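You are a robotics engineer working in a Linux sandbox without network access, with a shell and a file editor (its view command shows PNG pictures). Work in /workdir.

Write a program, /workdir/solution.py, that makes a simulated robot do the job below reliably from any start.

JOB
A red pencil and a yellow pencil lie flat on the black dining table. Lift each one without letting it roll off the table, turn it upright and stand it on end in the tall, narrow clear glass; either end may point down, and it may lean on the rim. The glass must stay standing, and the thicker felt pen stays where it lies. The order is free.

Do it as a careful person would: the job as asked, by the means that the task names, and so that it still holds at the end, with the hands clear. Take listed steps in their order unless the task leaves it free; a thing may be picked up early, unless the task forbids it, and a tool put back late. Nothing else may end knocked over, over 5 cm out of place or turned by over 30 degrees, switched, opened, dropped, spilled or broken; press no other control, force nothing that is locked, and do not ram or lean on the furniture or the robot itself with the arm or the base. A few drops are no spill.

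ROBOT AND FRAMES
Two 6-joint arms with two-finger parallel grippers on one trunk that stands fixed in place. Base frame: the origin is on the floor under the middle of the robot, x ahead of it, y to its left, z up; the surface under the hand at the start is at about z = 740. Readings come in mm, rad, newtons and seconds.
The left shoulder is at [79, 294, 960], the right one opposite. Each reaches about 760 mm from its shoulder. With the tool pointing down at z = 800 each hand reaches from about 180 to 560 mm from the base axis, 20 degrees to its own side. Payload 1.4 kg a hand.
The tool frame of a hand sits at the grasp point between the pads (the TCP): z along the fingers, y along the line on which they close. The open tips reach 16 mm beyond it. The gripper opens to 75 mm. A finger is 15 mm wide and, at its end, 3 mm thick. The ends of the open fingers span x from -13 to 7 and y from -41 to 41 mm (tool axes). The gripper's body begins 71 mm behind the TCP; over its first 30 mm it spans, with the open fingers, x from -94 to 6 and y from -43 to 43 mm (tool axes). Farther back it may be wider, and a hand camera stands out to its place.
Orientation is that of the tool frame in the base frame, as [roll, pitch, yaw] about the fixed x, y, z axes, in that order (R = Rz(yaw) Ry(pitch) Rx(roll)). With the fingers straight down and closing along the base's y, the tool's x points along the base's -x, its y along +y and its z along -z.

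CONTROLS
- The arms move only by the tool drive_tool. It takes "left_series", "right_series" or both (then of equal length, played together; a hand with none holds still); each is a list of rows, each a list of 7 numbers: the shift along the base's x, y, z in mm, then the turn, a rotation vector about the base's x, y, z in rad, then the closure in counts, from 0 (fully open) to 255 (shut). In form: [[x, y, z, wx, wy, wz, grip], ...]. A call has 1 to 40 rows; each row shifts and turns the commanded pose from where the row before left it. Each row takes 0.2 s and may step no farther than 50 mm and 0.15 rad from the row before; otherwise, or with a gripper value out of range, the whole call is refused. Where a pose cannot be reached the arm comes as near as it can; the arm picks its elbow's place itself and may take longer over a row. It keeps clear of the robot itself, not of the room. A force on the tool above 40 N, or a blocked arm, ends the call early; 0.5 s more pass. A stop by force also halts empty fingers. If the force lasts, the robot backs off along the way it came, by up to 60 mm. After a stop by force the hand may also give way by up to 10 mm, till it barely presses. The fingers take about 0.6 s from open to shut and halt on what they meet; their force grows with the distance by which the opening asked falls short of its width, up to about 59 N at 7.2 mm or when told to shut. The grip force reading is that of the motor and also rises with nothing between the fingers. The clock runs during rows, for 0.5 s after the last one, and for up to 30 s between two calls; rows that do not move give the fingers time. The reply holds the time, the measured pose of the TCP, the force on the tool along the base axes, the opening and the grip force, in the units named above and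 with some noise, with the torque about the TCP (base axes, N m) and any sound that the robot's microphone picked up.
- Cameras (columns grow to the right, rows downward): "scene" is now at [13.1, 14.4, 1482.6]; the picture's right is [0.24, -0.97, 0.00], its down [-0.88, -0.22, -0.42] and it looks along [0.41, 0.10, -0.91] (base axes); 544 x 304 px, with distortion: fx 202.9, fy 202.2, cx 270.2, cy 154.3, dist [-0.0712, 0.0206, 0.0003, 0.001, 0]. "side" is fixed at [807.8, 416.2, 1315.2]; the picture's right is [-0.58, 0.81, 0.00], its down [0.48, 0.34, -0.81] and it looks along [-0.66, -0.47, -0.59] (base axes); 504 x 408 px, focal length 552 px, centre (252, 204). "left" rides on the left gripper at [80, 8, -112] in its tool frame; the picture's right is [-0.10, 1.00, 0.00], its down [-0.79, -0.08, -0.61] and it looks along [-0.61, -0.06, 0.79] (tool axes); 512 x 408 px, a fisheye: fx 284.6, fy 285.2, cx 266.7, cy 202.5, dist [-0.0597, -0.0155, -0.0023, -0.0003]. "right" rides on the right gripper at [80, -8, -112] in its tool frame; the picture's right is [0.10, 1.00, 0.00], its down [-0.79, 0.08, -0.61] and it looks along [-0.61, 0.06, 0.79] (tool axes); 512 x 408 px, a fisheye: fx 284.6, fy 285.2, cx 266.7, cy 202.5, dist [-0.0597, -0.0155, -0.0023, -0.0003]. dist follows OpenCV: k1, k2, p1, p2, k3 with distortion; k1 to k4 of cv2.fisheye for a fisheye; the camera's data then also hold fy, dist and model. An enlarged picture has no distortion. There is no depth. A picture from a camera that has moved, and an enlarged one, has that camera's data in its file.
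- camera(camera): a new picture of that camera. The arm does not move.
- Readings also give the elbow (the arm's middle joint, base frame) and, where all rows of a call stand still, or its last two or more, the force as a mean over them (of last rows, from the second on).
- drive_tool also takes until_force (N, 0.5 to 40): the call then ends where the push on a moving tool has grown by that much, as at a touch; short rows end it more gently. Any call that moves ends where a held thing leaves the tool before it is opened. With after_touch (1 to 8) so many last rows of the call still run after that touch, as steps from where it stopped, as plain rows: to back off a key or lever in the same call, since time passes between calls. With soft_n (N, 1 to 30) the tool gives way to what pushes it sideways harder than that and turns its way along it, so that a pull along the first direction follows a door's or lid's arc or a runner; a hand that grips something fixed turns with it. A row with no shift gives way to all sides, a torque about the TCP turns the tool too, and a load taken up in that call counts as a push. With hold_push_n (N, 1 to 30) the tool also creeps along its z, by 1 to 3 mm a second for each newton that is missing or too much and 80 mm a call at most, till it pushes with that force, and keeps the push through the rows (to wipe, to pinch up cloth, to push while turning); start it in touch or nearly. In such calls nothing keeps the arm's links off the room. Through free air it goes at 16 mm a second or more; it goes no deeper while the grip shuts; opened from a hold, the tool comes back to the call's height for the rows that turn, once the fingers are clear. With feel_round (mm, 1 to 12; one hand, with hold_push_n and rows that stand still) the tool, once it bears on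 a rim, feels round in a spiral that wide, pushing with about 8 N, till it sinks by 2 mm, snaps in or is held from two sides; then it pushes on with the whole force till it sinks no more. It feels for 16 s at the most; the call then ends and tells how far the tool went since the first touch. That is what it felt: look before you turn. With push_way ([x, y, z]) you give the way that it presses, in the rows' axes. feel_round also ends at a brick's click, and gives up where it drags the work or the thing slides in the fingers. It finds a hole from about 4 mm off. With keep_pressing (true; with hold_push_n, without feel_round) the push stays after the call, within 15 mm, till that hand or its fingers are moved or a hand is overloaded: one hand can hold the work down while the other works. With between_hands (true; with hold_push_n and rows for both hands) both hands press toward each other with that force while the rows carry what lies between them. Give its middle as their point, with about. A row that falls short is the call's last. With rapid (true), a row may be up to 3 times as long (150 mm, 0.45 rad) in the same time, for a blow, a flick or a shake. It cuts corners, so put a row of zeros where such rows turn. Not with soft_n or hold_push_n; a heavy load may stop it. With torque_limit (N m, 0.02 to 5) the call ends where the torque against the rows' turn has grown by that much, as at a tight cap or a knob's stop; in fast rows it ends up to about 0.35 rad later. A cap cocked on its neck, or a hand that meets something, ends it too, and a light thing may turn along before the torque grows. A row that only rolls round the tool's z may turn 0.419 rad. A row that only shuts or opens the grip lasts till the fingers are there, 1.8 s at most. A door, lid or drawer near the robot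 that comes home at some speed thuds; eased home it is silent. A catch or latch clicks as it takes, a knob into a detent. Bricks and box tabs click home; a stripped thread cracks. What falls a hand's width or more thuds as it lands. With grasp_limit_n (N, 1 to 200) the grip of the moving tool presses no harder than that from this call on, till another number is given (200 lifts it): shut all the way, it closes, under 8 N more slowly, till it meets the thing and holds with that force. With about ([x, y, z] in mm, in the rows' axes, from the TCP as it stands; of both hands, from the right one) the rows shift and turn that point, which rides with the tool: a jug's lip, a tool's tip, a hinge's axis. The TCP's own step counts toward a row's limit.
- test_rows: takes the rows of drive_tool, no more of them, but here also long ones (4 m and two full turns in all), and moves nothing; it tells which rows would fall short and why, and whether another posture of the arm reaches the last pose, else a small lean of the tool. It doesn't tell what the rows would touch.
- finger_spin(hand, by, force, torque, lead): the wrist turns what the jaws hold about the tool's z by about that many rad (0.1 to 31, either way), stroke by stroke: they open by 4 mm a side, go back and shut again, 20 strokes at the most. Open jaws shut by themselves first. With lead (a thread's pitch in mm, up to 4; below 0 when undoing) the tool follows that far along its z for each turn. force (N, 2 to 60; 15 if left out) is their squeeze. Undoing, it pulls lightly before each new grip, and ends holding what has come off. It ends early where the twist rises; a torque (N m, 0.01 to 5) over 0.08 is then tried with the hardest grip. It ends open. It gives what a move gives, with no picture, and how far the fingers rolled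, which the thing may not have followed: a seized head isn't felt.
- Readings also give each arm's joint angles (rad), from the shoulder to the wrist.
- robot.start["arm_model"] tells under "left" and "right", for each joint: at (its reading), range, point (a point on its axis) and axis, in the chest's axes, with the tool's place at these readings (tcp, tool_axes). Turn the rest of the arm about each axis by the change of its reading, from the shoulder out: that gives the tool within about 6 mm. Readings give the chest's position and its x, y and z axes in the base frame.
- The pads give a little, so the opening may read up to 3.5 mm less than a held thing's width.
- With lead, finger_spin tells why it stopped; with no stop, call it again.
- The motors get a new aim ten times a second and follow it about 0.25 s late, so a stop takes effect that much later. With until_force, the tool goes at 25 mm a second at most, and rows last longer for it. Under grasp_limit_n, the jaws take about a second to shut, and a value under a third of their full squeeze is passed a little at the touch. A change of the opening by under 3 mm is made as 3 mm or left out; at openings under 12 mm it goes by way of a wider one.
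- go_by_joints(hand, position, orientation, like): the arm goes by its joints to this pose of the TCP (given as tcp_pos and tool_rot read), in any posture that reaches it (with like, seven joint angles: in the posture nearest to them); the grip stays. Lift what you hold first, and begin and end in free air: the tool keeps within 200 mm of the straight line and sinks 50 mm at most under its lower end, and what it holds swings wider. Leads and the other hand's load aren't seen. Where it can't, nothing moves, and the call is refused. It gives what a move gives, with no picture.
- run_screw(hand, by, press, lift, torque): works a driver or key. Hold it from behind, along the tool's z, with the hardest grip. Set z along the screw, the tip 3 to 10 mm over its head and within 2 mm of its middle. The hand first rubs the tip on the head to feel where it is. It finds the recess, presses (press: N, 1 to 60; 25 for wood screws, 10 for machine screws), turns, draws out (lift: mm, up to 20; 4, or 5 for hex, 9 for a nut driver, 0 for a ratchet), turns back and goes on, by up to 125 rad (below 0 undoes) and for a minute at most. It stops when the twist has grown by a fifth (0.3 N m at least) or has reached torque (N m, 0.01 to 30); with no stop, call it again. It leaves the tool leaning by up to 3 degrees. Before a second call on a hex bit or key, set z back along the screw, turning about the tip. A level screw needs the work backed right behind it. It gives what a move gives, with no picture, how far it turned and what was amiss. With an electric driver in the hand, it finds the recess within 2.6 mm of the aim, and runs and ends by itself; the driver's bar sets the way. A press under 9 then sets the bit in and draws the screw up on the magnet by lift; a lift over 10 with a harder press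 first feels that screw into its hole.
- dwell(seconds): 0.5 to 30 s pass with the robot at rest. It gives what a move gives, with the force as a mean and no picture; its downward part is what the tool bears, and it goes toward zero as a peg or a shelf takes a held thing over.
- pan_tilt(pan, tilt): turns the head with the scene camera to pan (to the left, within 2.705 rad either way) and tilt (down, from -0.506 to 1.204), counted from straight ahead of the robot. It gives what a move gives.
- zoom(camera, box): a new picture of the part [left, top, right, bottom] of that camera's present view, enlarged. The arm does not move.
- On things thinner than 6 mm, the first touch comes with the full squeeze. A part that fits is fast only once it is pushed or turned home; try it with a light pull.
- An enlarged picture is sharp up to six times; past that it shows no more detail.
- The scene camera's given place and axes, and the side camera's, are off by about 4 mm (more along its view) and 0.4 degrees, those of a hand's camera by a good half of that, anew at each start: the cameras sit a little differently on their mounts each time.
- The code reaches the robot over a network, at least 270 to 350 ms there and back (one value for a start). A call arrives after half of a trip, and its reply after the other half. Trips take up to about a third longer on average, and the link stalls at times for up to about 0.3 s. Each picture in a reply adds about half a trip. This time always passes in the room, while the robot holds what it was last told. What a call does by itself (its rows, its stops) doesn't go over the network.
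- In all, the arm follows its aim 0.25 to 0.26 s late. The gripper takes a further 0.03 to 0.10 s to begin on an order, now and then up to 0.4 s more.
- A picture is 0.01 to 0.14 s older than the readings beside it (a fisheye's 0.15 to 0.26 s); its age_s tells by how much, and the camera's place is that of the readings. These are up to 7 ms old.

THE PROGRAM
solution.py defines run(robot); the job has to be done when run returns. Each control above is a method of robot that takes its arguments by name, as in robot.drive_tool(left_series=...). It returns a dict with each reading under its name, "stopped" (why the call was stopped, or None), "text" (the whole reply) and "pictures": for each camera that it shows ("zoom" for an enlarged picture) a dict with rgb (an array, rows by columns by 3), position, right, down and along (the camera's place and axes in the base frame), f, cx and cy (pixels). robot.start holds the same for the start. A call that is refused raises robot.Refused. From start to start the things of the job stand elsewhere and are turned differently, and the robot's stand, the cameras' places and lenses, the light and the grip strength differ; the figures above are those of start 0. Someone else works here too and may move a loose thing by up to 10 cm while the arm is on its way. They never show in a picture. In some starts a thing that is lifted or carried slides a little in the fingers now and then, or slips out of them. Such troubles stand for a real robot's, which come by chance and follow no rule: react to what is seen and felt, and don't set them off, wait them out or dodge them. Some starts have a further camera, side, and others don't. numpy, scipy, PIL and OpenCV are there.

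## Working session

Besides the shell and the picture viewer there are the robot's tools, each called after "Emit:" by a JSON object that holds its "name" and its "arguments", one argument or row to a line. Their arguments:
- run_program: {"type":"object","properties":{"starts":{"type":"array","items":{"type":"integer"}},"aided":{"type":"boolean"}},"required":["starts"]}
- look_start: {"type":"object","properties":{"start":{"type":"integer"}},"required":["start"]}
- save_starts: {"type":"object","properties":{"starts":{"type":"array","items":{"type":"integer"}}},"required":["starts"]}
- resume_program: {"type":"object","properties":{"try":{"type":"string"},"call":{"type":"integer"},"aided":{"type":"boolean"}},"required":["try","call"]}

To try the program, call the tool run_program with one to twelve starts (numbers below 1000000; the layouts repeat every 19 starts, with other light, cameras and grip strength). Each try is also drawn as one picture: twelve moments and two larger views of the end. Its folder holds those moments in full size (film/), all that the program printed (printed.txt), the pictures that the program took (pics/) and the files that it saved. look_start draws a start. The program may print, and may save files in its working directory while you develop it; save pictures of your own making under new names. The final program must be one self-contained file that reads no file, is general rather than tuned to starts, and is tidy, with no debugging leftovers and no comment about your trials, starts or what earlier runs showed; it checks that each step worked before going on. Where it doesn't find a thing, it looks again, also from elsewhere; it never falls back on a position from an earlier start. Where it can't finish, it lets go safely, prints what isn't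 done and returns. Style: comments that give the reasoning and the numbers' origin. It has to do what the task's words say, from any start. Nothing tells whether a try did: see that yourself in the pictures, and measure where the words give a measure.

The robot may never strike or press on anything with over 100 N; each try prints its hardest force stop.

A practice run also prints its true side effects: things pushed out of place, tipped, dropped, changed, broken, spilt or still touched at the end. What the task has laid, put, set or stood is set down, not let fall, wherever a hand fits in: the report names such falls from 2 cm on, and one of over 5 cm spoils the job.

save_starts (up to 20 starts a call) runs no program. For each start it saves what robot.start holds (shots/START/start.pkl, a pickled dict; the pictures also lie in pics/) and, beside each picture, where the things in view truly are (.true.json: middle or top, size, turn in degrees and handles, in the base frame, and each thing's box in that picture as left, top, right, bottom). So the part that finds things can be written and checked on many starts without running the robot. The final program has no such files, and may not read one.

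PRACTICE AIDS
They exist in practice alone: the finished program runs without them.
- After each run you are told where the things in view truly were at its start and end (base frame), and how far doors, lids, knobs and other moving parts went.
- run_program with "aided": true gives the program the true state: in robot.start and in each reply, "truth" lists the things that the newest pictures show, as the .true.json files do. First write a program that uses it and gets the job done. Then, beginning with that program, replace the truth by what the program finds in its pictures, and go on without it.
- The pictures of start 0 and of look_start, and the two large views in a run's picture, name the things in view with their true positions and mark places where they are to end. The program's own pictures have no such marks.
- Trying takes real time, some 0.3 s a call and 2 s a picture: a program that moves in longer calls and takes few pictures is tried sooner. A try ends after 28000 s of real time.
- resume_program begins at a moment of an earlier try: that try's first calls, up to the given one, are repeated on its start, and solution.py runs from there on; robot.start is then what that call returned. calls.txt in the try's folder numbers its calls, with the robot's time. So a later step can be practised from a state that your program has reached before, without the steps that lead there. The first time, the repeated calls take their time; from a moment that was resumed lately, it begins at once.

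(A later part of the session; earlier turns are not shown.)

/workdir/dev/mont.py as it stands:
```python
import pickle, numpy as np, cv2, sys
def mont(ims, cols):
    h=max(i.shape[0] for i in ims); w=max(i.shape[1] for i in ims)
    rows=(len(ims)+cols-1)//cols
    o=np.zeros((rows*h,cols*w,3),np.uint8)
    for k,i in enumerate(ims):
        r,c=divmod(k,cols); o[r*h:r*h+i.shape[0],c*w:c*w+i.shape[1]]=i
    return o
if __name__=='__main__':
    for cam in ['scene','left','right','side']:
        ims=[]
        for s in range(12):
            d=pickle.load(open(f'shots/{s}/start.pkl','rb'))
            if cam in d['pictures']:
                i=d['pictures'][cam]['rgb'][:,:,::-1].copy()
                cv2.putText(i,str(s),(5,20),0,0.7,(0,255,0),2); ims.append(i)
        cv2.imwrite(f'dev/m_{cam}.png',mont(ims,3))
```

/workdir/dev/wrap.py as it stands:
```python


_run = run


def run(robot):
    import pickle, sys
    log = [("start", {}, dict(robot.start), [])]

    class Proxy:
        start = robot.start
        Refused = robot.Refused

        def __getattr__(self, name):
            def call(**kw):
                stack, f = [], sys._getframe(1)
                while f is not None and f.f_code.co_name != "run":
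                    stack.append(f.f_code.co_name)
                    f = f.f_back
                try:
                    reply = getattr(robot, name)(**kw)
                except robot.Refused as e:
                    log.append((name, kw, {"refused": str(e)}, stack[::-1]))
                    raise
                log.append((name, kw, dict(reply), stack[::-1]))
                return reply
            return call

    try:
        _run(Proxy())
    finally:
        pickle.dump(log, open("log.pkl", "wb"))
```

```bash
cd /workdir; sed -n 930,1346p dev/sol.py
```

```text
        for round_ in range(ROUNDS + 1):
            overview, lying = self.take_stock()
            grasp = self.choose_grasp(overview, lying) if round_ < ROUNDS else None
            if grasp is None:
                break
            try:
                self.pick(grasp)
                if isinstance(grasp, Shift):
                    grasp.rod = grasp.goal
                    self.let_go(grasp)
                    self.failed.clear()
                else:
                    self.stand(Held(grasp))
            except Setback as setback:
                print(f"{grasp.colour} pencil: {setback}")
                if isinstance(setback, Awkward):
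                    self.failed.append(grasp)
                self.let_go(grasp)
            # Near the glass the hand has to clear it; elsewhere it leaves the way it came.
            near_glass = np.hypot(*(self.rig.aim[grasp.hand][0] - self.glass)[:2]) < 150
            self.rig.park(grasp.hand, TRAVEL_Z if near_glass else grasp.approach()[1][0][2])

    # ------------------------------------------------------------------------------- looking

    def overviews(self):
        x0, x1, y0, y1 = Overview.AREA
        area = np.array(list(product((x0 + 50, x1), (y0 + 100, y1 - 100), [TABLE])))
        for head in self.OVERVIEWS:
            yield Overview(self.rig.look(head, area))

    def find_glass(self):
        """Search the table for the glass; returns the overview that showed it."""
        for overview in self.overviews():
            for guess in overview.glass_guesses():
                view = self.rig.look(self.rig.head, column(guess, 55, TABLE, RIM_Z))
                place, score = fit_glass(view, guess, 28)
                # The glass scores 0.6 to 0.9, less with pencils in it; the bare table under 0.3.
                if score > 0.42:
                    self.glass = place
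                    sides = [facing_glass(place, hand, self.SWINGS[0]) for hand in HANDS]
                    self.heads = self.rig.widest_pair(np.vstack(
                        [column(place, 36, TABLE, FLOOR_Z + LENGTH + HOVER + 100)]
                        + [column(place - BESIDE * side, 15, BESIDE_Z - 20, BESIDE_Z + 110)
                           for side in sides]))
                    return overview
        raise Setback("no standing glass is to be seen")

    def follow_glass(self, views, reach=14):
        """Bring the glass's place up to date; False if it is no longer about there."""
        (a, score_a), (b, score_b) = (fit_glass(view, self.glass, reach) for view in views)
        if min(score_a, score_b) < 0.3 or np.linalg.norm(a - b) > 3:
            return False
        self.glass = (a + b) / 2
        return True

    def look_at_glass(self):
        return self.rig.look_twice(self.heads, column(self.glass, 50, TABLE, FLOOR_Z + LENGTH))

    def regain_glass(self):
        """Find a glass that has been moved; returns two views of it."""
        self.find_glass()
        views = self.look_at_glass()
        if not self.follow_glass(views):
            raise Setback("the views of the glass do not agree")
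        return views

    def calibrate(self):
        """Find the head camera's mount error; both views must then agree on the glass's place."""
        for radius in (170, 120, 220):
            self.rig.mount = np.zeros(6)
            views = [self.find_glass().view]
            views += self.rig.look_twice(self.heads, column(self.glass, radius, TABLE, TABLE))
            self.rig.mount = fit_mount(views, self.glass)
            if self.follow_glass(self.look_at_glass(), reach=25):
                return
        raise Setback("the views of the glass do not agree")

    def in_glass(self, views, colour):
        """The pencil's rod from the floor up, if it runs from the glass's floor through its mouth."""
        rod = trace_upright(views, Rod(self.glass + FLOOR_Z * UP, UP), colour, 30)
        if rod is None:
            return None
        foot, mouth = rod.at_height(FLOOR_Z), rod.at_height(RIM_Z)
        off = [np.hypot(*(point - self.glass)[:2]) for point in (foot, mouth)]
        return Rod(foot, rod.way) if off[0] < FLOOR_R + 4 and off[1] < RIM_R + 4 else None

    def on_table(self, overview, colour):
        """The lying pencil's rod from its blunt end, checked in an enlarged picture."""
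        for guess in overview.pencil_guesses(colour):
            if guess.distance(self.glass + LYING_Z * UP) < FOOT_R - 3:
                continue    # nothing lies there: that is a pencil in the glass, seen from above
            ends = guess.at(np.array([-10, LENGTH + 10]))
            view = self.rig.look(self.rig.head,
                                 np.vstack([column(end, 25, TABLE, TABLE) for end in ends]))
            rod, length = trace_lying(view, guess, colour, 30)
            if abs(length - LENGTH) < 10:
                return blunt_end_first(view, rod, length)
        return None

    def take_stock(self):
        """See where each pencil is; returns an overview and the rods of those on the table."""
        views = self.look_at_glass()
        if not self.follow_glass(views):
            views = self.regain_glass()
        self.standing, lying, first = {}, {}, None
        self.note_standing(views)
        for overview in self.overviews():
            first = first or overview
            for colour in self.missing(lying):
                rod = self.on_table(overview, colour)
                if rod is not None:
                    lying[colour] = rod
            if self.missing(lying):
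                # In the glass, one pencil may have hidden the other.
                view = self.rig.look(self.rig.head, column(self.glass, 50, TABLE, FLOOR_Z + LENGTH))
                self.note_standing([view, views[0]])
                self.note_standing([view, views[1]])
            if not self.missing(lying):
                break
        return first, lying

    def note_standing(self, views):
        for colour in self.missing():
            rod = self.in_glass(views, colour)
            if rod is not None:
                self.standing[colour] = rod

    def missing(self, lying=()):
        return [colour for colour in COLOURS if colour not in self.standing and colour not in lying]

    def top(self):
        """The height of the glass, or of a pencil that sticks out of it."""
        return FLOOR_Z + LENGTH if self.standing else RIM_Z + BEAD

    def other(self, colour):
        return next((rod for name, rod in self.standing.items() if name != colour), None)

    # ------------------------------------------------------------------------------ planning

    def drawbacks(self, grasp):
        """What speaks against a grasp apart from obstacles, on the scale of Obstacles.cost."""
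        reaches_across = HANDS[grasp.hand] * (grasp.rod.at(LENGTH / 2) - self.glass)[1] < 0
        failures = sum((old.colour, old.hand, old.end, old.rod.distance(grasp.rod.start) < 30)
                       == (grasp.colour, grasp.hand, grasp.end, True) for old in self.failed)
        return 3 * reaches_across + 4 * failures + grasp.lift / 50 + 15 * grasp.lean

    def stance(self, colour, hand, swing, stub):
        return choose_stand(self.glass, hand, [swing], stub, self.other(colour))

    def upends(self, colour, rod, obstacles):
        """The ways to stand a pencil that lies along a rod, each with its cost."""
        for hand, end, swing in product(HANDS, STUB, self.SWINGS):
            stand = self.stance(colour, hand, swing, STUB[end])
            cramped = (8 - stand.score) / 2 + 3 * abs(swing - self.SWINGS[0])
            for lift, lean in product(self.LIFTS, self.LEANS):
                grasp = Upend(colour, hand, end, from_end(rod, end), STUB[end], lift, lean, swing)
                yield obstacles.cost(grasp) + self.drawbacks(grasp) + cramped, grasp

    def shifts(self, colour, rod, obstacles):
        """Ways to lay a pencil where a fair grasp gets at it, those to the nearest place first."""
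        for goal in obstacles.free_places(rod):
            if any(map(self.in_reach, ranked(self.upends(colour, goal, obstacles), self.FAIR))):
                grasps = [Shift(colour, hand, end, from_end(rod, end), stub, lift, lean,
                                from_end(goal, end)) for hand, end, stub, lift, lean
                          in product(HANDS, STUB, (80, 110, 135, 25), self.LIFTS, self.LEANS)]
                yield from ranked((obstacles.cost(grasp) + self.drawbacks(grasp), grasp)
                                  for grasp in grasps)

    def in_reach(self, grasp):
        """Whether the arm reaches the whole way, with some to spare for the readings' error."""
        _, above, pose = grasp.approach()
        way = [above, turned(pose, 0.06), turned(pose, -0.06), *grasp.carry(self.glass)]
        if isinstance(grasp, Shift):
            way += grasp.approach(grasp.goal)[::-1]
        else:
            stand = self.stance(grasp.colour, grasp.hand, grasp.swing, grasp.stub)
            low = Held(grasp).pose_for(self.glass + stand.foot - 10 * UP, stand.axes)
            way += [raised(low, self.top() + CROSS + 25 - stand.foot[2]), low]
        return self.rig.reaches(grasp.hand, way)

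    def choose_grasp(self, overview, lying):
        """The best grasp that stands a pencil, or else one that makes room for such a grasp."""
        cases = [(colour, rod, Obstacles(self.glass, self.top(), overview, rod))
                 for colour, rod in lying.items()]
        upends = [option for case in cases for option in self.upends(*case)]
        fair = ranked(upends, self.FAIR)
        grasps = chain(fair, *(self.shifts(*case) for case in cases), ranked(upends)[len(fair):])
        grasp = next(filter(self.in_reach, grasps), None)
        if grasp is None and lying:
            print("No hand gets at what still lies on the table with room to spare.")
        return grasp

    # ------------------------------------------------------------------------------- picking

    def sight_lying(self, grasp, z=LYING_Z):
        """Bring the grasp's rod up to date from the hand's camera, which shares the hand's error."""
        view = self.rig.hand_view(grasp.hand)
        guess = Rod(np.r_[grasp.rod.start[:2], z], grasp.rod.way)
        rod, length = trace_lying(view, guess, grasp.colour, 30, z)
        if length < 40:
            raise Setback("it is no longer where it was")
        # Only one end shows: the one behind the fingers, unless that lies under the gripper.
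        if grasp.stub < LENGTH / 4:
            start = rod.at(overshoot(view, rod.start, rod.way, grasp.end))
        else:
            length -= overshoot(view, rod.at(length), rod.way, other_end(grasp.end))
            start = rod.at(length - LENGTH)
        # The readings' error makes it seem up to 15 and 7 degrees off; beyond that it has moved.
        rod = Rod(np.r_[start[:2], LYING_Z], rod.way)
        if (np.linalg.norm(rod.at(grasp.stub) - grasp.rod.at(grasp.stub)) > 24
                or angle_between(rod.way, guess.way) > 0.2):
            raise Setback("it is no longer where it was")
        grasp.rod = rod

    def touch_table(self, hand, pose):
        """Step down by 3 until the fingertips rest on the table, as they would at a pose."""
        rig = self.rig
        rig.steer(hand, raised(pose, 12))
        heights = []
        for _ in range(12):
            heights.append(rig.pose(hand)[0][2] - pose[0][2])
            # The readings put the table within 6 of its place. Two steps that make no headway
            # press with about 5 N, and the fingers would drag; most of that is taken back.
            if len(heights) > 2 and heights[-3] - heights[-1] < 2:
                if heights[-1] < 9:
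                    rig.drive(hand, [raised(rig.aim[hand], 3)], wait=0)
                    return
                if len(heights) > 5 and heights[-6] - heights[-1] < 4:
                    break
            rig.drive(hand, [raised(rig.aim[hand], -3)])
        raise Awkward("the fingers do not get down to the table")

    def pick(self, grasp):
        """Take the pencil and carry it off, with looks at 70 and 28 and before the fingers shut."""
        rig, hand = self.rig, grasp.hand
        _, above, pose = grasp.approach()
        rig.drive(hand, [above, raised(pose, 70)], grip=OPEN)
        self.sight_lying(grasp)
        for _ in range(4):
            rig.steer(hand, raised(grasp.pinch_pose(), 28))
            self.sight_lying(grasp)
            self.touch_table(hand, grasp.pinch_pose())
            # With the fingertips on the table, the pinch is at the pencil's height.
            tcp, axes = rig.pose(hand)
            pinch = tcp + axes @ PINCH
            self.sight_lying(grasp, pinch[2])
            off = pinch - grasp.rod.at(grasp.stub)
            # The open fingers leave 8 on each side of the pencil.
            if abs(off @ grasp.rod.way) < 2.5 and abs(np.cross(off, grasp.rod.way)[2]) < 5:
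                break
            rig.drive(hand, [raised(rig.aim[hand], 60)])
        else:
            raise Awkward("the fingers do not come down beside it")
        rig.drive(hand, [], grip=SHUT, wait=5, grasp_limit_n=SQUEEZE)
        if not rig.holds(hand):
            raise Awkward("the fingers have missed it")
        grasp.stub += off @ grasp.rod.way
        carry = grasp.carry(self.glass)
        rig.drive(hand, carry[:1], stride=12)
        self.check_grip(hand)
        rig.drive(hand, carry[1:], stride=20)
        self.check_grip(hand)

    def check_grip(self, hand):
        if not self.rig.holds(hand):
            raise Setback("it has slipped out of the fingers")

    def lay_down(self, grasp):
        """Take a held pencil back the way it came and lay it along the grasp's rod."""
        rig, hand = self.rig, grasp.hand
        aim, carry = rig.aim[hand], grasp.carry(self.glass)
        if np.hypot(*(aim[0] - self.glass)[:2]) < 70:
            # It may be in the glass: out upward first.
            height = self.top() + CROSS + LENGTH - grasp.stub
            rig.drive(hand, [raised(pose, height - pose[0][2]) for pose in (aim, carry[-1])],
                      stride=15)
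        # The hand has got as far as the pose that is most like its own in slant and heading.
        last = np.argmin([np.linalg.norm(step_between(aim, pose)[3:]) for pose in carry])
        rig.drive(hand, carry[last::-1] + [raised(grasp.pinch_pose(), 28)], stride=15)
        self.touch_table(hand, grasp.pinch_pose())

    def let_go(self, grasp):
        """Open the fingers safely: a pencil that they still hold is laid down first."""
        rig, hand = self.rig, grasp.hand
        for _ in range(3):
            try:
                if rig.holds(hand):
                    self.lay_down(grasp)
                rig.drive(hand, [], grip=OPEN, wait=3)
                return
            except Setback as setback:
                print(f"{hand} hand, letting go: {setback}")
        rig.drive(hand, [], grip=OPEN, wait=3)

    # ------------------------------------------------------------------------------ standing

    def sight_held(self, held, reach):
        """Look at the held pencil and the glass; returns the two views and the pencil's rod."""
        hand, colour = held.grasp.hand, held.grasp.colour
        guess = held.rod(self.rig.pose(hand))
        span = [column(point, reach / 2, point[2] - reach / 2, point[2])
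                for point in guess.at(np.array([20, LENGTH]))]
        views = self.rig.look_twice(
            self.heads, np.vstack([column(self.glass, 40, TABLE, RIM_Z + 25), *span]))
        rod = trace_upright(views, guess, colour, reach)
        end = rod and lower_end(views, rod, colour, other_end(held.grasp.end))
        if end is not None:
            return views, Rod(rod.at(end - LENGTH), rod.way)
        return views, rod if held.measured else None

    def rise(self, held, height):
        """Lift the pencil straight up until its lower end is that far above the glass."""
        rig, hand = self.rig, held.grasp.hand
        lacking = self.top() + height - held.tip(rig.aim[hand])[2]
        rig.drive(hand, [raised(rig.aim[hand], max(lacking, 0))], stride=20, wait=0)

    def hover(self, held):
        """Bring the pencil over its place in the glass, as two views confirm; returns the stance."""
        rig, hand, colour = self.rig, held.grasp.hand, held.grasp.colour
        swings = held.grasp.swing + np.radians([0, -12, 15, 30])
        stand = None
        for _ in range(6):
            views, rod = self.sight_held(held, 50)
            pose = rig.pose(hand)
            if rod is not None:
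                held.seen_at(rod, pose)
            # The readings explain up to 7 degrees; with more, the fingers' own slant is unknown.
            if angle_between(held.local.way, ALONG) > np.radians(13):
                raise Setback("it has turned in the fingers")
            if not self.follow_glass(views):
                # Someone has moved the glass: rise clear of it, wherever it is, and search.
                self.rise(held, CROSS + 20)
                views, pose, stand = self.regain_glass(), rig.pose(hand), None
            if rod is None:
                # Something may hide it, or lie behind it in its own colour: show it higher up.
                rig.drive(hand, [raised(rig.aim[hand], 25)])
                self.check_grip(hand)
                stand = None
                continue
            for name in self.standing:
                self.standing[name] = self.in_glass(views, name) or self.standing[name]
            arrived = stand is not None
            stand = choose_stand(self.glass, hand, swings, held.grasp.stub, self.other(colour))
            above = self.glass + np.r_[stand.foot[:2], self.top() + HOVER]
            target = held.pose_for(above, stand.axes)
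            # The mouth leaves at least 12 round the pencil, and the way down corrects the rest.
            if (arrived and np.linalg.norm((held.tip(pose) - above)[:2]) < 7
                    and np.linalg.norm(step_between(pose, target)[3:]) < 0.15):
                return stand
            self.rise(held, CROSS)
            rig.drive(hand, [raised(target, CROSS - HOVER)], stride=20)
            rig.steer(hand, target)
            self.check_grip(hand)
        raise Awkward("it cannot be lined up with the glass")

    def lower(self, held, stand, z):
        """Lower the pencil's end to within 2 of a height; False if something holds it up."""
        rig, hand = self.rig, held.grasp.hand
        for _ in range(10):
            top = held.tip(rig.pose(hand))[2]
            if top < z + 2:
                return True
            level = top + (z - top) / np.ceil((top - z) / 20)
            rig.steer(hand, held.pose_for(self.glass + np.r_[stand.foot[:2], level], stand.axes),
                      stride=8)
            self.check_grip(hand)
            if rig.lag(hand) > 13:
                break
        return False

    def insert(self, held, stand):
        """Lower the pencil onto the floor of the glass, with two looks on the way."""
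        rig, hand = self.rig, held.grasp.hand
        for z in (RIM_Z - 25, stand.foot[2] + 28):
            if not self.lower(held, stand, z):
                return False
            views, rod = self.sight_held(held, 20)
            self.follow_glass(views, reach=6)
            if rod is None:
                continue    # the other pencil may hide it; the last measure holds within 3
            guess = held.rod(rig.pose(hand))
            slide = (rod.at(LENGTH) - guess.at(LENGTH)) @ guess.way
            offs = {s: rod.at(s) - guess.at(s + slide) for s in (0, LENGTH)}
            if np.linalg.norm(offs[LENGTH]) > 10 or slide < -10:
                return False
            # Inside the glass one look is not trusted with more than 3 sideways.
            start, tip = (guess.at(s + slide) + limited(off, 3) for s, off in offs.items())
            held.seen_at(Rod(tip, unit(start - tip)).reversed(), rig.pose(hand))
        # The last step is short, as the pencil may meet the floor a little early.
        self.lower(held, stand, stand.foot[2] + 10)
        self.lower(held, stand, stand.foot[2])
        return held.tip(rig.pose(hand))[2] < stand.foot[2] + 8

    def stand(self, held):
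        rig, hand = self.rig, held.grasp.hand
        for _ in range(3):
            if self.insert(held, self.hover(held)):
                break
            self.rise(held, CROSS)
        else:
            raise Awkward("it does not go down into the glass")
        # The pencil sinks against the rim, and the fingers leave it along their own length.
        rig.drive(hand, [], grip=LOOSE, wait=4)
        tcp, axes = rig.aim[hand]
        rig.drive(hand, [(tcp - 55 * axes[:, 2] + 15 * UP, axes)], stride=8)


def run(robot):
    job = Job(robot)
    try:
        job.do()
    except Setback as setback:
        print(f"Cannot go on: {setback}.")
    for colour in job.missing():
        print(f"Not done: the {colour} pencil is not seen standing in the glass.")
    if not job.missing():
        print("Both pencils stand in the glass.")
```

```bash
cd /workdir; cat dev/sol.py dev/wrap.py > solution.py; cat dev/tr.py dev/show.py
```

```text
import sys,pickle,numpy as np
from scipy.spatial.transform import Rotation as Rot
np.set_printoptions(precision=1,suppress=True,linewidth=220)
import glob
d=glob.glob('/workdir/runs/'+sys.argv[1])[-1]
log=pickle.load(open(d+'/log.pkl','rb'))
a,b=(int(sys.argv[2]),int(sys.argv[3])) if len(sys.argv)>3 else (0,len(log))
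aim={h:np.array(log[0][2][h+'_tcp_pos']) for h in('left','right')}
for i,(n,kw,r,st) in enumerate(log):
    st='.'.join(x for x in st if x not in('do','<listcomp>','look','look_twice','drive','hand_view','_run'))
    o=''
    if 'refused' in r: o='REFUSED '+r['refused'][:200]
    elif n=='drive_tool':
        h='left' if 'left_series' in kw else 'right'; rows=np.array(kw[h+'_series']); aim[h]=aim[h]+rows[:,:3].sum(0)
        p=np.array(r[h+'_tcp_pos'])
        o=f"{h[0]} n{len(rows)} g{rows[-1,6]:.0f} p{p} lag{p-aim[h]} w{r[h+'_gripper_width']} F{np.array(r[h+'_wrist_force'])} {(r['stopped'] or '')[:70]}"
        if r['stopped']: aim[h]=p
    elif n=='test_rows': o=r['text'][:int(sys.argv[4]) if len(sys.argv)>4 else 130].replace('\n',' ')
    elif n=='pan_tilt':
        if 'v' not in sys.argv: continue
        o=str(kw)
    elif n in('zoom','camera'):
        o=' '.join(f"{np.array(t['centre']).astype(int)}y{t['yaw']:.0f}t{t['tilt']}" for t in r.get('truth',[]) if t['name']=='coloured pencil')
    if a<=i<b: print(i,n[:4],st,o)
import sys,pickle,cv2,glob,numpy as np
sys.path.insert(0,'dev')
from mont import mont
d=glob.glob('/workdir/runs/'+sys.argv[1])[-1]
log=pickle.load(open(d+'/log.pkl','rb'))
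cols=int(sys.argv[3]) if len(sys.argv)>3 else 3
ims=[]
for i in eval(sys.argv[2]):
    if i>=len(log): break
    e=log[i]
    for c,p in e[2].get('pictures',{}).items():
        im=p['rgb'][:,:,::-1].copy(); cv2.putText(im,f'{i} {c} {e[3][1:3]}',(5,15),0,0.5,(0,255,0),1); ims.append(im)
cv2.imwrite('dev/t.png',mont(ims,cols))
```

Emit:
{"name": "run_program", "arguments": {
  "starts": [126,128,129,130],
  "aided": true
}}

```text
start 126: the program ran to its end; ended at 269 s after 175 calls; force stops 0; side effects: none; picture: runs/010_start126/film.png
truly, at the start (base frame, mm): coloured pencil middle [420.0, 215.0, 744.0], turned -90.0 degrees; tall glass top [567.0, 72.0, 749.0], turned -90.0 degrees; coloured pencil middle [420.0, -125.0, 744.0], turned -90.0 degrees; tall glass middle [567.0, 72.0, 810.0], turned -90.0 degrees; felt pen middle [590.0, -105.0, 746.0], turned -90.0 degrees
truly, at the end (base frame, mm): coloured pencil middle [574.0, 64.0, 827.0], turned 139.0 degrees; tall glass top [567.0, 72.0, 749.0], turned -90.0 degrees; coloured pencil middle [581.0, 83.0, 829.0], turned -131.0 degrees; tall glass middle [567.0, 72.0, 810.0], turned -90.0 degrees; felt pen middle [590.0, -105.0, 746.0], turned -90.0 degrees
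red pencil: it is no longer where it was
Both pencils stand in the glass.

start 128: the program ran to its end; ended at 218 s after 144 calls; force stops 0; side effects: none; picture: runs/010_start128/film.png
truly, at the start (base frame, mm): coloured pencil middle [420.0, 165.0, 744.0], turned -90.0 degrees; tall glass top [432.0, 21.0, 749.0], turned -177.0 degrees; coloured pencil middle [420.0, -175.0, 744.0], turned -90.0 degrees; tall glass middle [432.0, 21.0, 810.0], turned -177.0 degrees; felt pen middle [590.0, -155.0, 746.0], turned -90.0 degrees
truly, at the end (base frame, mm): coloured pencil middle [448.0, 14.0, 829.0], turned 154.0 degrees; tall glass top [432.0, 21.0, 749.0], turned -177.0 degrees; coloured pencil middle [433.0, 33.0, 828.0], turned 65.0 degrees; tall glass middle [432.0, 21.0, 810.0], turned -177.0 degrees; felt pen middle [590.0, -155.0, 746.0], turned -90.0 degrees
Both pencils stand in the glass.

start 129: the program ran to its end; ended at 201 s after 129 calls; force stops 0; side effects: none; picture: runs/010_start129/film.png
truly, at the start (base frame, mm): coloured pencil middle [470.0, 165.0, 744.0], turned -90.0 degrees; tall glass top [540.0, -5.0, 749.0], turned -90.0 degrees; coloured pencil middle [470.0, -175.0, 744.0], turned -90.0 degrees; tall glass middle [540.0, -5.0, 810.0], turned -90.0 degrees; felt pen middle [640.0, -155.0, 746.0], turned -90.0 degrees
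truly, at the end (base frame, mm): coloured pencil middle [555.0, -12.0, 829.0], turned 163.0 degrees; tall glass top [540.0, -5.0, 749.0], turned -90.0 degrees; coloured pencil middle [551.0, -2.0, 828.0], turned -6.0 degrees; tall glass middle [540.0, -5.0, 810.0], turned -90.0 degrees; felt pen middle [640.0, -155.0, 746.0], turned -90.0 degrees
Both pencils stand in the glass.

start 130: the program ran to its end; ended at 272 s after 175 calls; force stops 0; side effects: none; picture: runs/010_start130/film.png
truly, at the start (base frame, mm): coloured pencil middle [420.0, 165.0, 744.0], turned -90.0 degrees; tall glass top [490.0, -5.0, 749.0], turned -90.0 degrees; coloured pencil middle [420.0, -175.0, 744.0], turned -90.0 degrees; tall glass middle [490.0, -5.0, 810.0], turned -90.0 degrees; felt pen middle [590.0, -155.0, 746.0], turned -90.0 degrees
truly, at the end (base frame, mm): coloured pencil middle [505.0, -13.0, 829.0], turned 153.0 degrees; tall glass top [490.0, -5.0, 749.0], turned -90.0 degrees; coloured pencil middle [501.0, 5.0, 829.0], turned 29.0 degrees; tall glass middle [490.0, -5.0, 810.0], turned -90.0 degrees; felt pen middle [590.0, -155.0, 746.0], turned -90.0 degrees
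yellow pencil: it is no longer where it was
yellow pencil: stopped in row 5 (right hand): the held thing left the tool
Both pencils stand in the glass.
```

View /workdir/runs/010_start130/film.png

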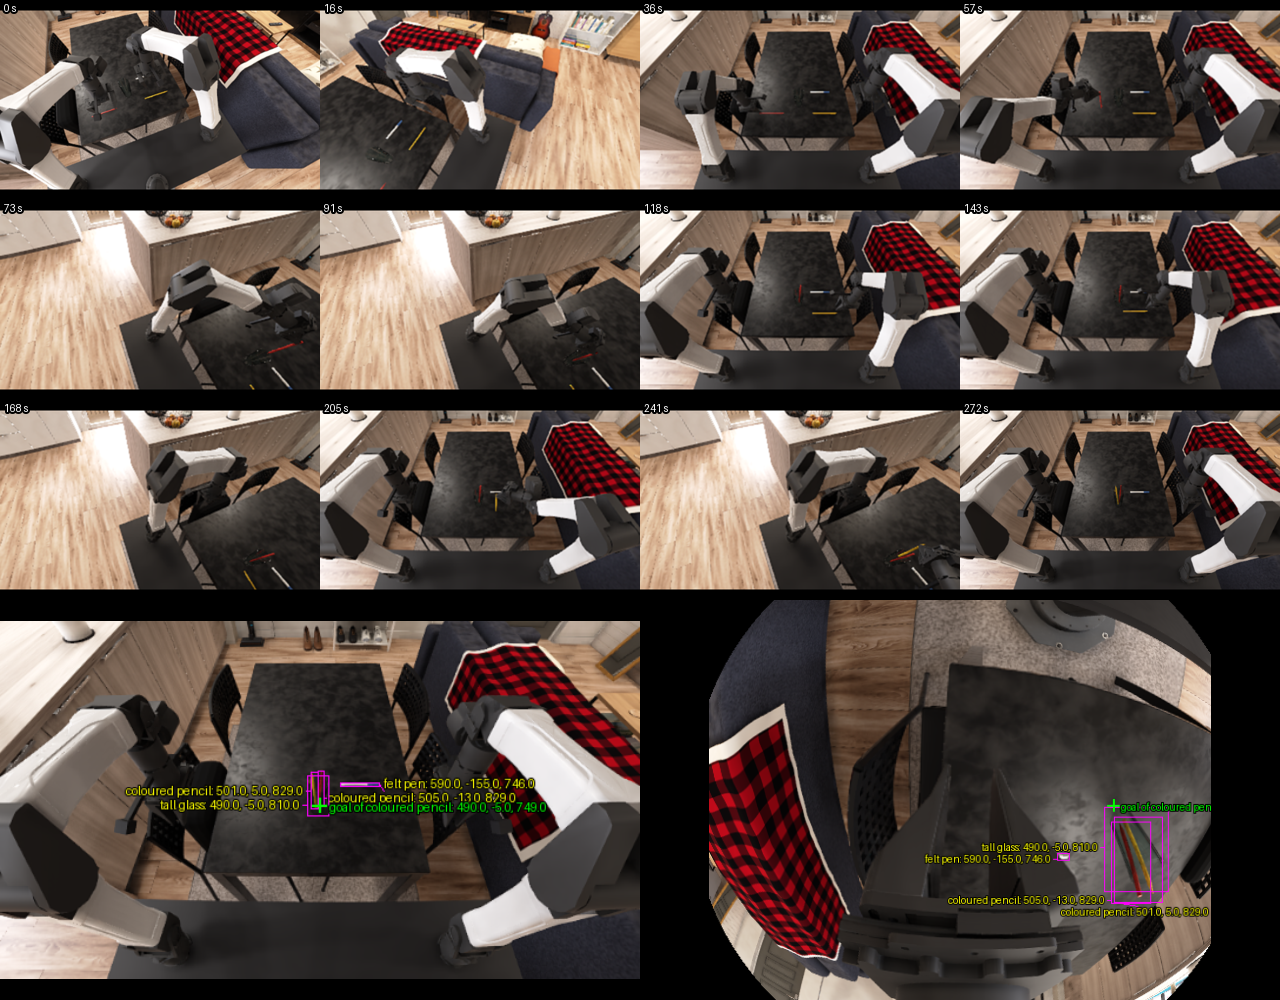

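```bash
cd /workdir; python dev/tr.py '010_start130' 0 200 60
```

```text
0 star  
1 driv park l n1 g0 p[317.2  99.8 949.9] lag[-0.8  1.4 -5.1] w75.0 F[-1.9  0.6 -2. ] 
2 driv park l n7 g0 p[300.8 302.6 993.9] lag[ 0.8  2.6 -6.1] w75.0 F[ 0.6 -1.2 -3.5] 
3 go_b park 
4 driv park r n1 g0 p[ 367.1 -139.6  949.8] lag[-2.6 -0.8 -5.2] w75.0 F[ 0.  -0.6 -2.4] 
5 driv park r n7 g0 p[ 303.3 -300.5  997.3] lag[ 3.3 -0.5 -2.7] w75.0 F[5.  1.6 2.1] 
6 go_b park 
8 zoom calibrate.find_glass.overviews [420 165 744]y-90t0 [ 420 -175  744]y-90t0
9 zoom calibrate.find_glass [420 165 744]y-90t0 [ 420 -175  744]y-90t0
11 zoom calibrate [420 165 744]y-90t0 [ 420 -175  744]y-90t0
13 zoom calibrate [420 165 744]y-90t0 [ 420 -175  744]y-90t0
14 zoom calibrate.look_at_glass [420 165 744]y-90t0 [ 420 -175  744]y-90t0
16 zoom calibrate.look_at_glass [420 165 744]y-90t0 [ 420 -175  744]y-90t0
17 zoom take_stock.look_at_glass [420 165 744]y-90t0 [ 420 -175  744]y-90t0
19 zoom take_stock.look_at_glass [420 165 744]y-90t0 [ 420 -175  744]y-90t0
21 zoom take_stock.overviews [420 165 744]y-90t0 [ 420 -175  744]y-90t0
22 zoom take_stock.on_table [420 165 744]y-90t0 [ 420 -175  744]y-90t0
23 zoom take_stock.on_table [420 165 744]y-90t0 [ 420 -175  744]y-90t0
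24 test choose_grasp.in_reach.reaches every row is in reach
25 driv pick l n17 g170 p[419.5 235.  830.5] lag[4.  1.3 3.5] w24.8 F[-0.3  0.   1.4] 
26 came pick.sight_lying [420 165 744]y-90t0 [ 420 -175  744]y-90t0
27 driv pick.steer l n5 g170 p[422.6 231.1 785.3] lag[1.2 2.3 3.8] w24.8 F[-1.8  0.9  2.5] 
28 came pick.sight_lying [420 165 744]y-90t0 [ 420 -175  744]y-90t0
29 driv pick.touch_table.steer l n3 g170 p[424.8 230.7 768.7] lag[3.1 2.5 3.4] w24.8 F[-0.5 -0.8  2.7] 
30 driv pick.touch_table l n2 g170 p[424.4 230.9 765.4] lag[2.7 2.7 3.1] w24.8 F[0.5 0.  2.2] 
31 driv pick.touch_table l n2 g170 p[424.3 230.9 762.6] lag[2.6 2.7 3.3] w24.8 F[ 0.8 -0.9  2. ] 
32 driv pick.touch_table l n2 g170 p[424.5 231.  760.4] lag[2.8 2.8 4.1] w24.8 F[-1.5  0.2  4. ] 
33 driv pick.touch_table l n2 g170 p[424.5 231.  760.2] lag[2.8 2.8 6.9] w24.6 F[-1.   0.9  5.2] 
34 driv pick.touch_table l n2 g170 p[424.6 230.9 759.9] lag[2.9 2.7 9.6] w24.6 F[-3.6  0.8  6.3] 
35 driv pick.touch_table l n1 g170 p[424.5 230.8 760.4] lag[2.8 2.6 7.1] w24.6 F[-2.9  1.3  4. ] 
36 came pick.sight_lying [420 165 744]y-90t0 [ 420 -175  744]y-90t0
37 driv pick l n5 g255 p[428.4 229.8 760.4] lag[6.7 1.6 7.1] w6.8 F[-0.7 -0.1  3.5] 
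38 driv pick l n5 g255 p[417.3 230.4 791.7] lag[-4.3 -0.4 -5.3] w6.8 F[ 0.5  0.3 -1.6] 
39 driv pick l n31 g255 p[421.4 106.6 952.6] lag[-0.5 -1.2  1.9] w5.8 F[-2.  -0.1  1.8] 
41 zoom stand.hover.sight_held [430  96 874]y152t88 [ 420 -175  744]y-90t0
43 zoom stand.hover.sight_held [430  96 873]y152t88 [ 420 -175  744]y-90t0
44 driv stand.hover.rise l n7 g255 p[ 422.8  109.5 1075.4] lag[ 0.9  1.7 -8.8] w5.8 F[ 0.1 -1.4 -5.1] 
45 driv stand.hover l n8 g255 p[ 496.4    4.4 1087.8] lag[-0.4  2.9  3.7] w5.8 F[-4.5  2.3 -2.1] 
46 driv stand.hover.steer l n4 g255 p[ 498.     0.5 1058.3] lag[0.9 1.9 3.8] w5.8 F[0.8 0.1 2. ] 
47 zoom stand.hover.sight_held [506  -7 977]y152t87 [ 420 -175  744]y-90t0
49 zoom stand.hover.sight_held [506  -7 976]y152t87 [ 420 -175  744]y-90t0
50 driv stand.insert.lower.steer l n3 g255 p[ 496.6   -2.2 1045.2] lag[1.8 2.1 5. ] w5.8 F[0.3 0.3 2.1] 
51 driv stand.insert.lower.steer l n3 g255 p[ 495.4   -2.4 1030.3] lag[1.1 2.  5.5] w5.8 F[-0.2  0.4  1.9] 
52 driv stand.insert.lower.steer l n3 g255 p[ 495.4   -3.1 1016.2] lag[0.3 1.2 7.3] w5.8 F[0.2 0.4 3. ] 
53 zoom stand.insert.sight_held [503 -12 935]y157t88 [ 420 -175  744]y-90t0
55 zoom stand.insert.sight_held [503 -12 935]y157t88 [ 420 -175  744]y-90t0
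56 driv stand.insert.lower.steer l n4 g255 p[495.8  -3.7 995.5] lag[1.3 0.  5.9] w5.8 F[ 0.  -0.1  2.3] 
57 driv stand.insert.lower.steer l n4 g255 p[494.6  -1.9 976.2] lag[1.3 0.7 5.5] w5.8 F[-0.7  0.3  2.1] 
58 driv stand.insert.lower.steer l n4 g255 p[494.5  -3.  957.5] lag[1.2 0.2 5.6] w5.8 F[0.2 0.5 0.7] 
59 driv stand.insert.lower.steer l n4 g255 p[494.5  -2.7 937.9] lag[1.  0.1 4.8] w5.8 F[-0.2  0.2  1.1] 
60 zoom stand.insert.sight_held [502 -13 857]y158t88 [ 420 -175  744]y-90t0
62 zoom stand.insert.sight_held [502 -12 857]y158t88 [ 420 -175  744]y-90t0
63 driv stand.insert.lower.steer l n4 g255 p[494.1  -2.2 920.6] lag[ 0.3 -0.7  5.3] w5.8 F[ 0.5 -0.6  1.9] 
64 driv stand.insert.lower.steer l n3 g255 p[494.7  -2.4 910.8] lag[ 0.3 -1.7  6.3] w5.8 F[ 0.4 -0.2  2. ] 
65 driv stand l n4 g180 p[494.6  -2.2 910.4] lag[ 0.2 -1.5  5.9] w21.8 F[0.3 0.1 2.1] 
66 driv stand l n9 g180 p[470.7  43.6 933.1] lag[ 2.1 -2.  -1.3] w21.8 F[ 2.9 -2.  -1.5] 
67 driv park l n1 g180 p[467.   44.9 948.4] lag[-1.6 -0.7 -6.6] w21.8 F[-0.5 -0.5 -3.2] 
68 driv park l n14 g180 p[300.7 296.3 998.8] lag[ 0.7 -3.7 -1.2] w21.8 F[-1.9 -0.3 -2. ] 
69 go_b park 
70 zoom take_stock.look_at_glass [506 -13 829]y158t87 [ 420 -175  744]y-90t0
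72 zoom take_stock.look_at_glass [506 -13 829]y158t87 [ 420 -175  744]y-90t0
74 zoom take_stock.overviews [506 -13 829]y158t87 [ 420 -175  744]y-90t0
75 zoom take_stock.on_table [506 -13 829]y158t87 [ 420 -175  744]y-90t0
76 test choose_grasp.in_reach.reaches every row is in reach
77 driv pick r n17 g170 p[ 420.1 -233.8  830.9] lag[ 3.1 -3.   3.9] w25.1 F[ 0.3 -1.2  2. ] 
78 came pick.sight_lying [506 -13 829]y158t87 [ 420 -175  744]y-90t0
79 driv pick.steer r n5 g170 p[ 423.8 -232.6  782.9] lag[-0.3 -2.   1.8] w25.1 F[-1.4 -0.9  1.1] 
80 came pick.sight_lying [506 -13 829]y158t87 [ 437 -116  744]y-90t0
81 driv let_go r n3 g170 p[ 423.8 -232.6  782.9] lag[-0.3 -2.   1.8] w25.1 F[-1.5 -0.2  1.2] 
82 driv park r n3 g170 p[ 421.8 -231.6  859.7] lag[-2.3 -1.  -7.3] w25.1 F[-0.9  0.  -2.1] 
83 driv park r n14 g170 p[ 301.8 -300.1  998.4] lag[ 1.8 -0.1 -1.6] w25.1 F[ 5.6 -1.   3.1] 
84 go_b park 
86 zoom take_stock.look_at_glass [506 -13 829]y158t87 [ 437 -116  744]y-90t0
88 zoom take_stock.look_at_glass [506 -13 829]y158t87 [ 437 -116  744]y-90t0
90 zoom take_stock.overviews [506 -13 829]y158t87 [ 437 -116  744]y-90t0
91 zoom take_stock.on_table [506 -13 829]y158t87 [ 437 -116  744]y-90t0
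92 test choose_grasp.in_reach.reaches every row is in reach
93 driv pick r n17 g170 p[ 437.4 -172.1  829. ] lag[3.4 0.1 2. ] w25.1 F[-0.5 -0.2  2. ] 
94 came pick.sight_lying [506 -13 829]y158t87 [ 437 -116  744]y-90t0
95 driv pick.steer r n5 g170 p[ 439.1 -172.1  784.3] lag[-1.1 -0.1  1.3] w25.1 F[-2.2  0.4  0. ] 
96 came pick.sight_lying [506 -13 829]y158t87 [ 437 -116  744]y-90t0
97 driv pick.touch_table.steer r n3 g170 p[ 442.9 -174.6  769.1] lag[0.6 0.9 1.3] w25.1 F[0.1 1.4 1.2] 
98 driv pick.touch_table r n2 g170 p[ 443.1 -175.2  767.9] lag[0.8 0.3 3.1] w25.1 F[-2.5  1.   2.6] 
99 driv pick.touch_table r n2 g170 p[ 443.2 -175.4  765. ] lag[0.9 0.1 3.2] w25.1 F[-1.2  0.4  1.9] 
100 driv pick.touch_table r n2 g170 p[ 443.5 -175.2  764.3] lag[1.2 0.3 5.5] w25.1 F[-0.6 -0.7  2.3] 
101 driv pick.touch_table r n2 g170 p[ 443.5 -175.5  764. ] lag[1.2 0.  8.2] w25.1 F[-3.2  0.1  4. ] 
102 driv pick.touch_table r n1 g170 p[ 443.4 -175.5  764.4] lag[1.1 0.  5.6] w25.1 F[-2.9  1.7  2.5] 
103 came pick.sight_lying [506 -13 829]y158t87 [ 437 -116  744]y-90t0
104 driv pick r n5 g255 p[ 444.9 -175.3  764.3] lag[2.6 0.2 5.5] w6.6 F[0.5 0.2 2.5] 
105 driv pick r n5 g255 p[ 436.3 -176.   791. ] lag[-3.3 -0.5 -6. ] w0.1 F[-0.1  0.3 -2.3] stopped in row 5 (right hand): the held thing left the tool; the comma
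106 driv let_go r n3 g170 p[ 436.  -176.1  790.6] lag[-0.3 -0.1 -0.4] w25.1 F[0.2 0.2 0. ] 
107 driv park r n3 g170 p[ 433.5 -175.2  863.8] lag[-2.8  0.8 -3.2] w25.1 F[-0.4 -0.4 -1.4] 
108 driv park r n14 g170 p[ 305.2 -298.6  998.6] lag[ 5.2  1.4 -1.4] w25.1 F[3.6 1.6 1.8] 
109 go_b park 
111 zoom take_stock.look_at_glass [506 -13 829]y158t87 [ 429 -112  744]y-97t120
113 zoom take_stock.look_at_glass [506 -13 829]y158t87 [ 429 -112  744]y-97t120
115 zoom take_stock.overviews [506 -13 829]y158t87 [ 429 -112  744]y-97t120
116 zoom take_stock.on_table [506 -13 829]y158t87 [ 429 -112  744]y-97t120
117 test choose_grasp.in_reach.reaches every row is in reach
118 driv pick r n18 g170 p[ 422.  -170.   830.5] lag[ 3.7 -1.9  3.5] w25.1 F[-0.7 -0.9  3. ] 
119 came pick.sight_lying [506 -13 829]y158t87 [ 429 -112  744]y-97t120
120 driv pick.steer r n5 g170 p[ 423.6 -168.1  781.3] lag[ 0.4 -3.  -0.2] w25.1 F[-2.9  0.   1.1] 
121 came pick.sight_lying [506 -13 829]y158t87 [ 429 -112  744]y-97t120
122 driv pick.touch_table.steer r n3 g170 p[ 427.  -169.1  771.9] lag[ 4.  -1.9  2.6] w25.1 F[1.6 0.1 0.7] 
123 driv pick.touch_table r n2 g170 p[ 425.7 -169.4  769.3] lag[ 2.7 -2.2  3. ] w25.1 F[-0.3 -0.3  1.1] 
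124 driv pick.touch_table r n2 g170 p[ 425.3 -168.6  766.6] lag[ 2.3 -1.4  3.3] w25.1 F[ 0.  -0.1  0.7] 
125 driv pick.touch_table r n2 g170 p[ 425.8 -168.7  764.9] lag[ 2.8 -1.5  4.6] w25.1 F[-0.8  0.1  3.5] 
126 driv pick.touch_table r n2 g170 p[ 425.8 -168.6  764.6] lag[ 2.8 -1.4  7.3] w25.1 F[-1.8 -0.6  5. ] 
127 driv pick.touch_table r n2 g170 p[ 425.7 -167.9  764.5] lag[ 2.7 -0.7 10.2] w25.1 F[-2.9 -0.6  7.2] 
128 driv pick.touch_table r n1 g170 p[ 425.7 -167.6  764.8] lag[ 2.7 -0.4  7.5] w25.1 F[-2.8 -0.3  4.6] 
129 came pick.sight_lying [506 -13 829]y158t87 [ 429 -112  744]y-97t120
130 driv pick r n5 g255 p[ 430.7 -166.9  764.5] lag[7.7 0.3 7.2] w6.5 F[-2.3 -0.5  3.1] 
131 driv pick r n5 g255 p[ 419.1 -167.8  790.7] lag[-3.4 -0.7 -6.3] w6.5 F[ 1.5 -0.2 -2.4] 
132 driv pick r n31 g255 p[ 419.4 -113.4  938.4] lag[-0.7  1.4  1. ] w6.5 F[-0.2  1.1  1.6] 
134 zoom stand.hover.sight_held [506 -13 829]y158t87 [ 428 -106  860]y36t91
136 zoom stand.hover.sight_held [506 -13 829]y158t87 [ 428 -106  860]y36t91
137 driv stand.hover.rise r n9 g255 p[ 423.8 -113.9 1110.4] lag[ 3.7  0.9 -6.5] w6.5 F[-1.   0.9 -3.4] 
138 driv stand.hover r n7 g255 p[ 469.6   -8.7 1112.8] lag[-0.7 -1.4 -3.8] w6.5 F[-2.4 -1.5 -2. ] 
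139 driv stand.hover.steer r n3 g255 p[ 472.1   -7.6 1097.9] lag[ 1.  -1.6  3.6] w6.5 F[ 1.5 -0.1  1.6] 
140 zoom stand.hover.sight_held [506 -13 829]y158t87 [ 489    0 1017]y74t93
142 zoom stand.hover.sight_held [506 -13 829]y158t87 [ 489    0 1017]y74t93
143 driv stand.hover.rise r n2 g255 p[ 472.2   -6.8 1110.8] lag[ 1.1 -0.8 -8.3] w6.5 F[-1.4 -2.4 -2.9] 
144 driv stand.hover r n3 g255 p[ 474.9   -9.5 1112.1] lag[ 2.4  0.2 -7.2] w6.5 F[4.2 2.1 2.1] 
145 driv stand.hover.steer r n3 g255 p[ 472.7   -9.5 1095. ] lag[ 2.7  0.3 -5.4] w6.5 F[2.1 1.3 1.9] 
146 zoom stand.hover.sight_held [506 -13 829]y158t87 [ 489   -4 1012]y43t92
148 zoom stand.hover.sight_held [506 -13 829]y158t87 [ 489   -4 1011]y46t92
149 driv stand.insert.lower.steer r n4 g255 p[ 474.    -7.1 1084.9] lag[ 0.  -0.7  4.1] w6.5 F[0.2 0.6 1.9] 
150 driv stand.insert.lower.steer r n4 g255 p[ 475.7   -5.6 1066.7] lag[-0.5 -1.1  3.1] w6.5 F[-0.2 -0.3  1.5] 
151 driv stand.insert.lower.steer r n4 g255 p[ 476.2   -4.6 1050.9] lag[-0.6 -0.5  4.4] w6.5 F[-0.6  0.5  2.9] 
152 driv stand.insert.lower.steer r n4 g255 p[ 477.6   -3.3 1031.9] lag[0.8 1.4 3.1] w6.5 F[0.2 0.5 2.7] 
153 driv stand.insert.lower.steer r n4 g255 p[ 476.    -5.3 1016.2] lag[0.6 1.3 3.8] w6.5 F[-0.7  1.1  2. ] 
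154 zoom stand.insert.sight_held [506 -13 829]y158t87 [491   3 935]y26t90
156 zoom stand.insert.sight_held [506 -13 829]y158t87 [491   3 935]y26t90
157 driv stand.insert.lower.steer r n4 g255 p[475.8  -6.1 996.9] lag[0.8 1.6 3.4] w6.5 F[-1.8  0.9  1.4] 
158 driv stand.insert.lower.steer r n4 g255 p[475.   -5.5 978.2] lag[0.2 2.7 3.6] w6.5 F[-0.9 -0.6  1.9] 
159 driv stand.insert.lower.steer r n4 g255 p[475.   -7.8 959.9] lag[-0.4  1.5  4.4] w6.5 F[-0.6  0.   2.9] 
160 driv stand.insert.lower.steer r n4 g255 p[475.2  -6.9 938.9] lag[-0.8  1.1  3.1] w6.5 F[-0.7  0.1  2.1] 
161 zoom stand.insert.sight_held [506 -13 829]y158t87 [490  -1 858]y29t91
163 zoom stand.insert.sight_held [506 -13 829]y158t87 [490  -1 858]y29t91
164 driv stand.insert.lower.steer r n4 g255 p[474.3  -7.1 922.3] lag[-0.1 -0.4  2.9] w6.5 F[0.6 0.7 2.4] 
165 driv stand.insert.lower.steer r n3 g255 p[474.6  -4.9 912.3] lag[0.9 0.4 2.8] w6.5 F[0.4 0.  2.5] 
166 driv stand r n4 g180 p[475.   -5.  912.7] lag[1.3 0.3 3.2] w22.3 F[ 0.9 -0.1  3.1] 
167 driv stand r n9 g180 p[439.2 -43.1 933.6] lag[ 2.   1.9 -1.4] w22.3 F[ 1.8  3.  -1.7] 
168 driv park r n1 g180 p[435.1 -45.1 946.8] lag[-2.1 -0.1 -8.2] w22.3 F[ 0.6  0.2 -3.9] 
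169 driv park r n14 g180 p[ 296.3 -297.6  997.7] lag[-3.7  2.4 -2.3] w22.3 F[-5.2  0.5 -3.8] 
170 go_b park 
171 zoom take_stock.look_at_glass [505 -13 829]y153t86 [501   5 829]y29t92
173 zoom take_stock.look_at_glass [505 -13 829]y153t86 [501   5 829]y29t92
175 zoom take_stock.overviews [505 -13 829]y153t86 [501   5 829]y29t92
```

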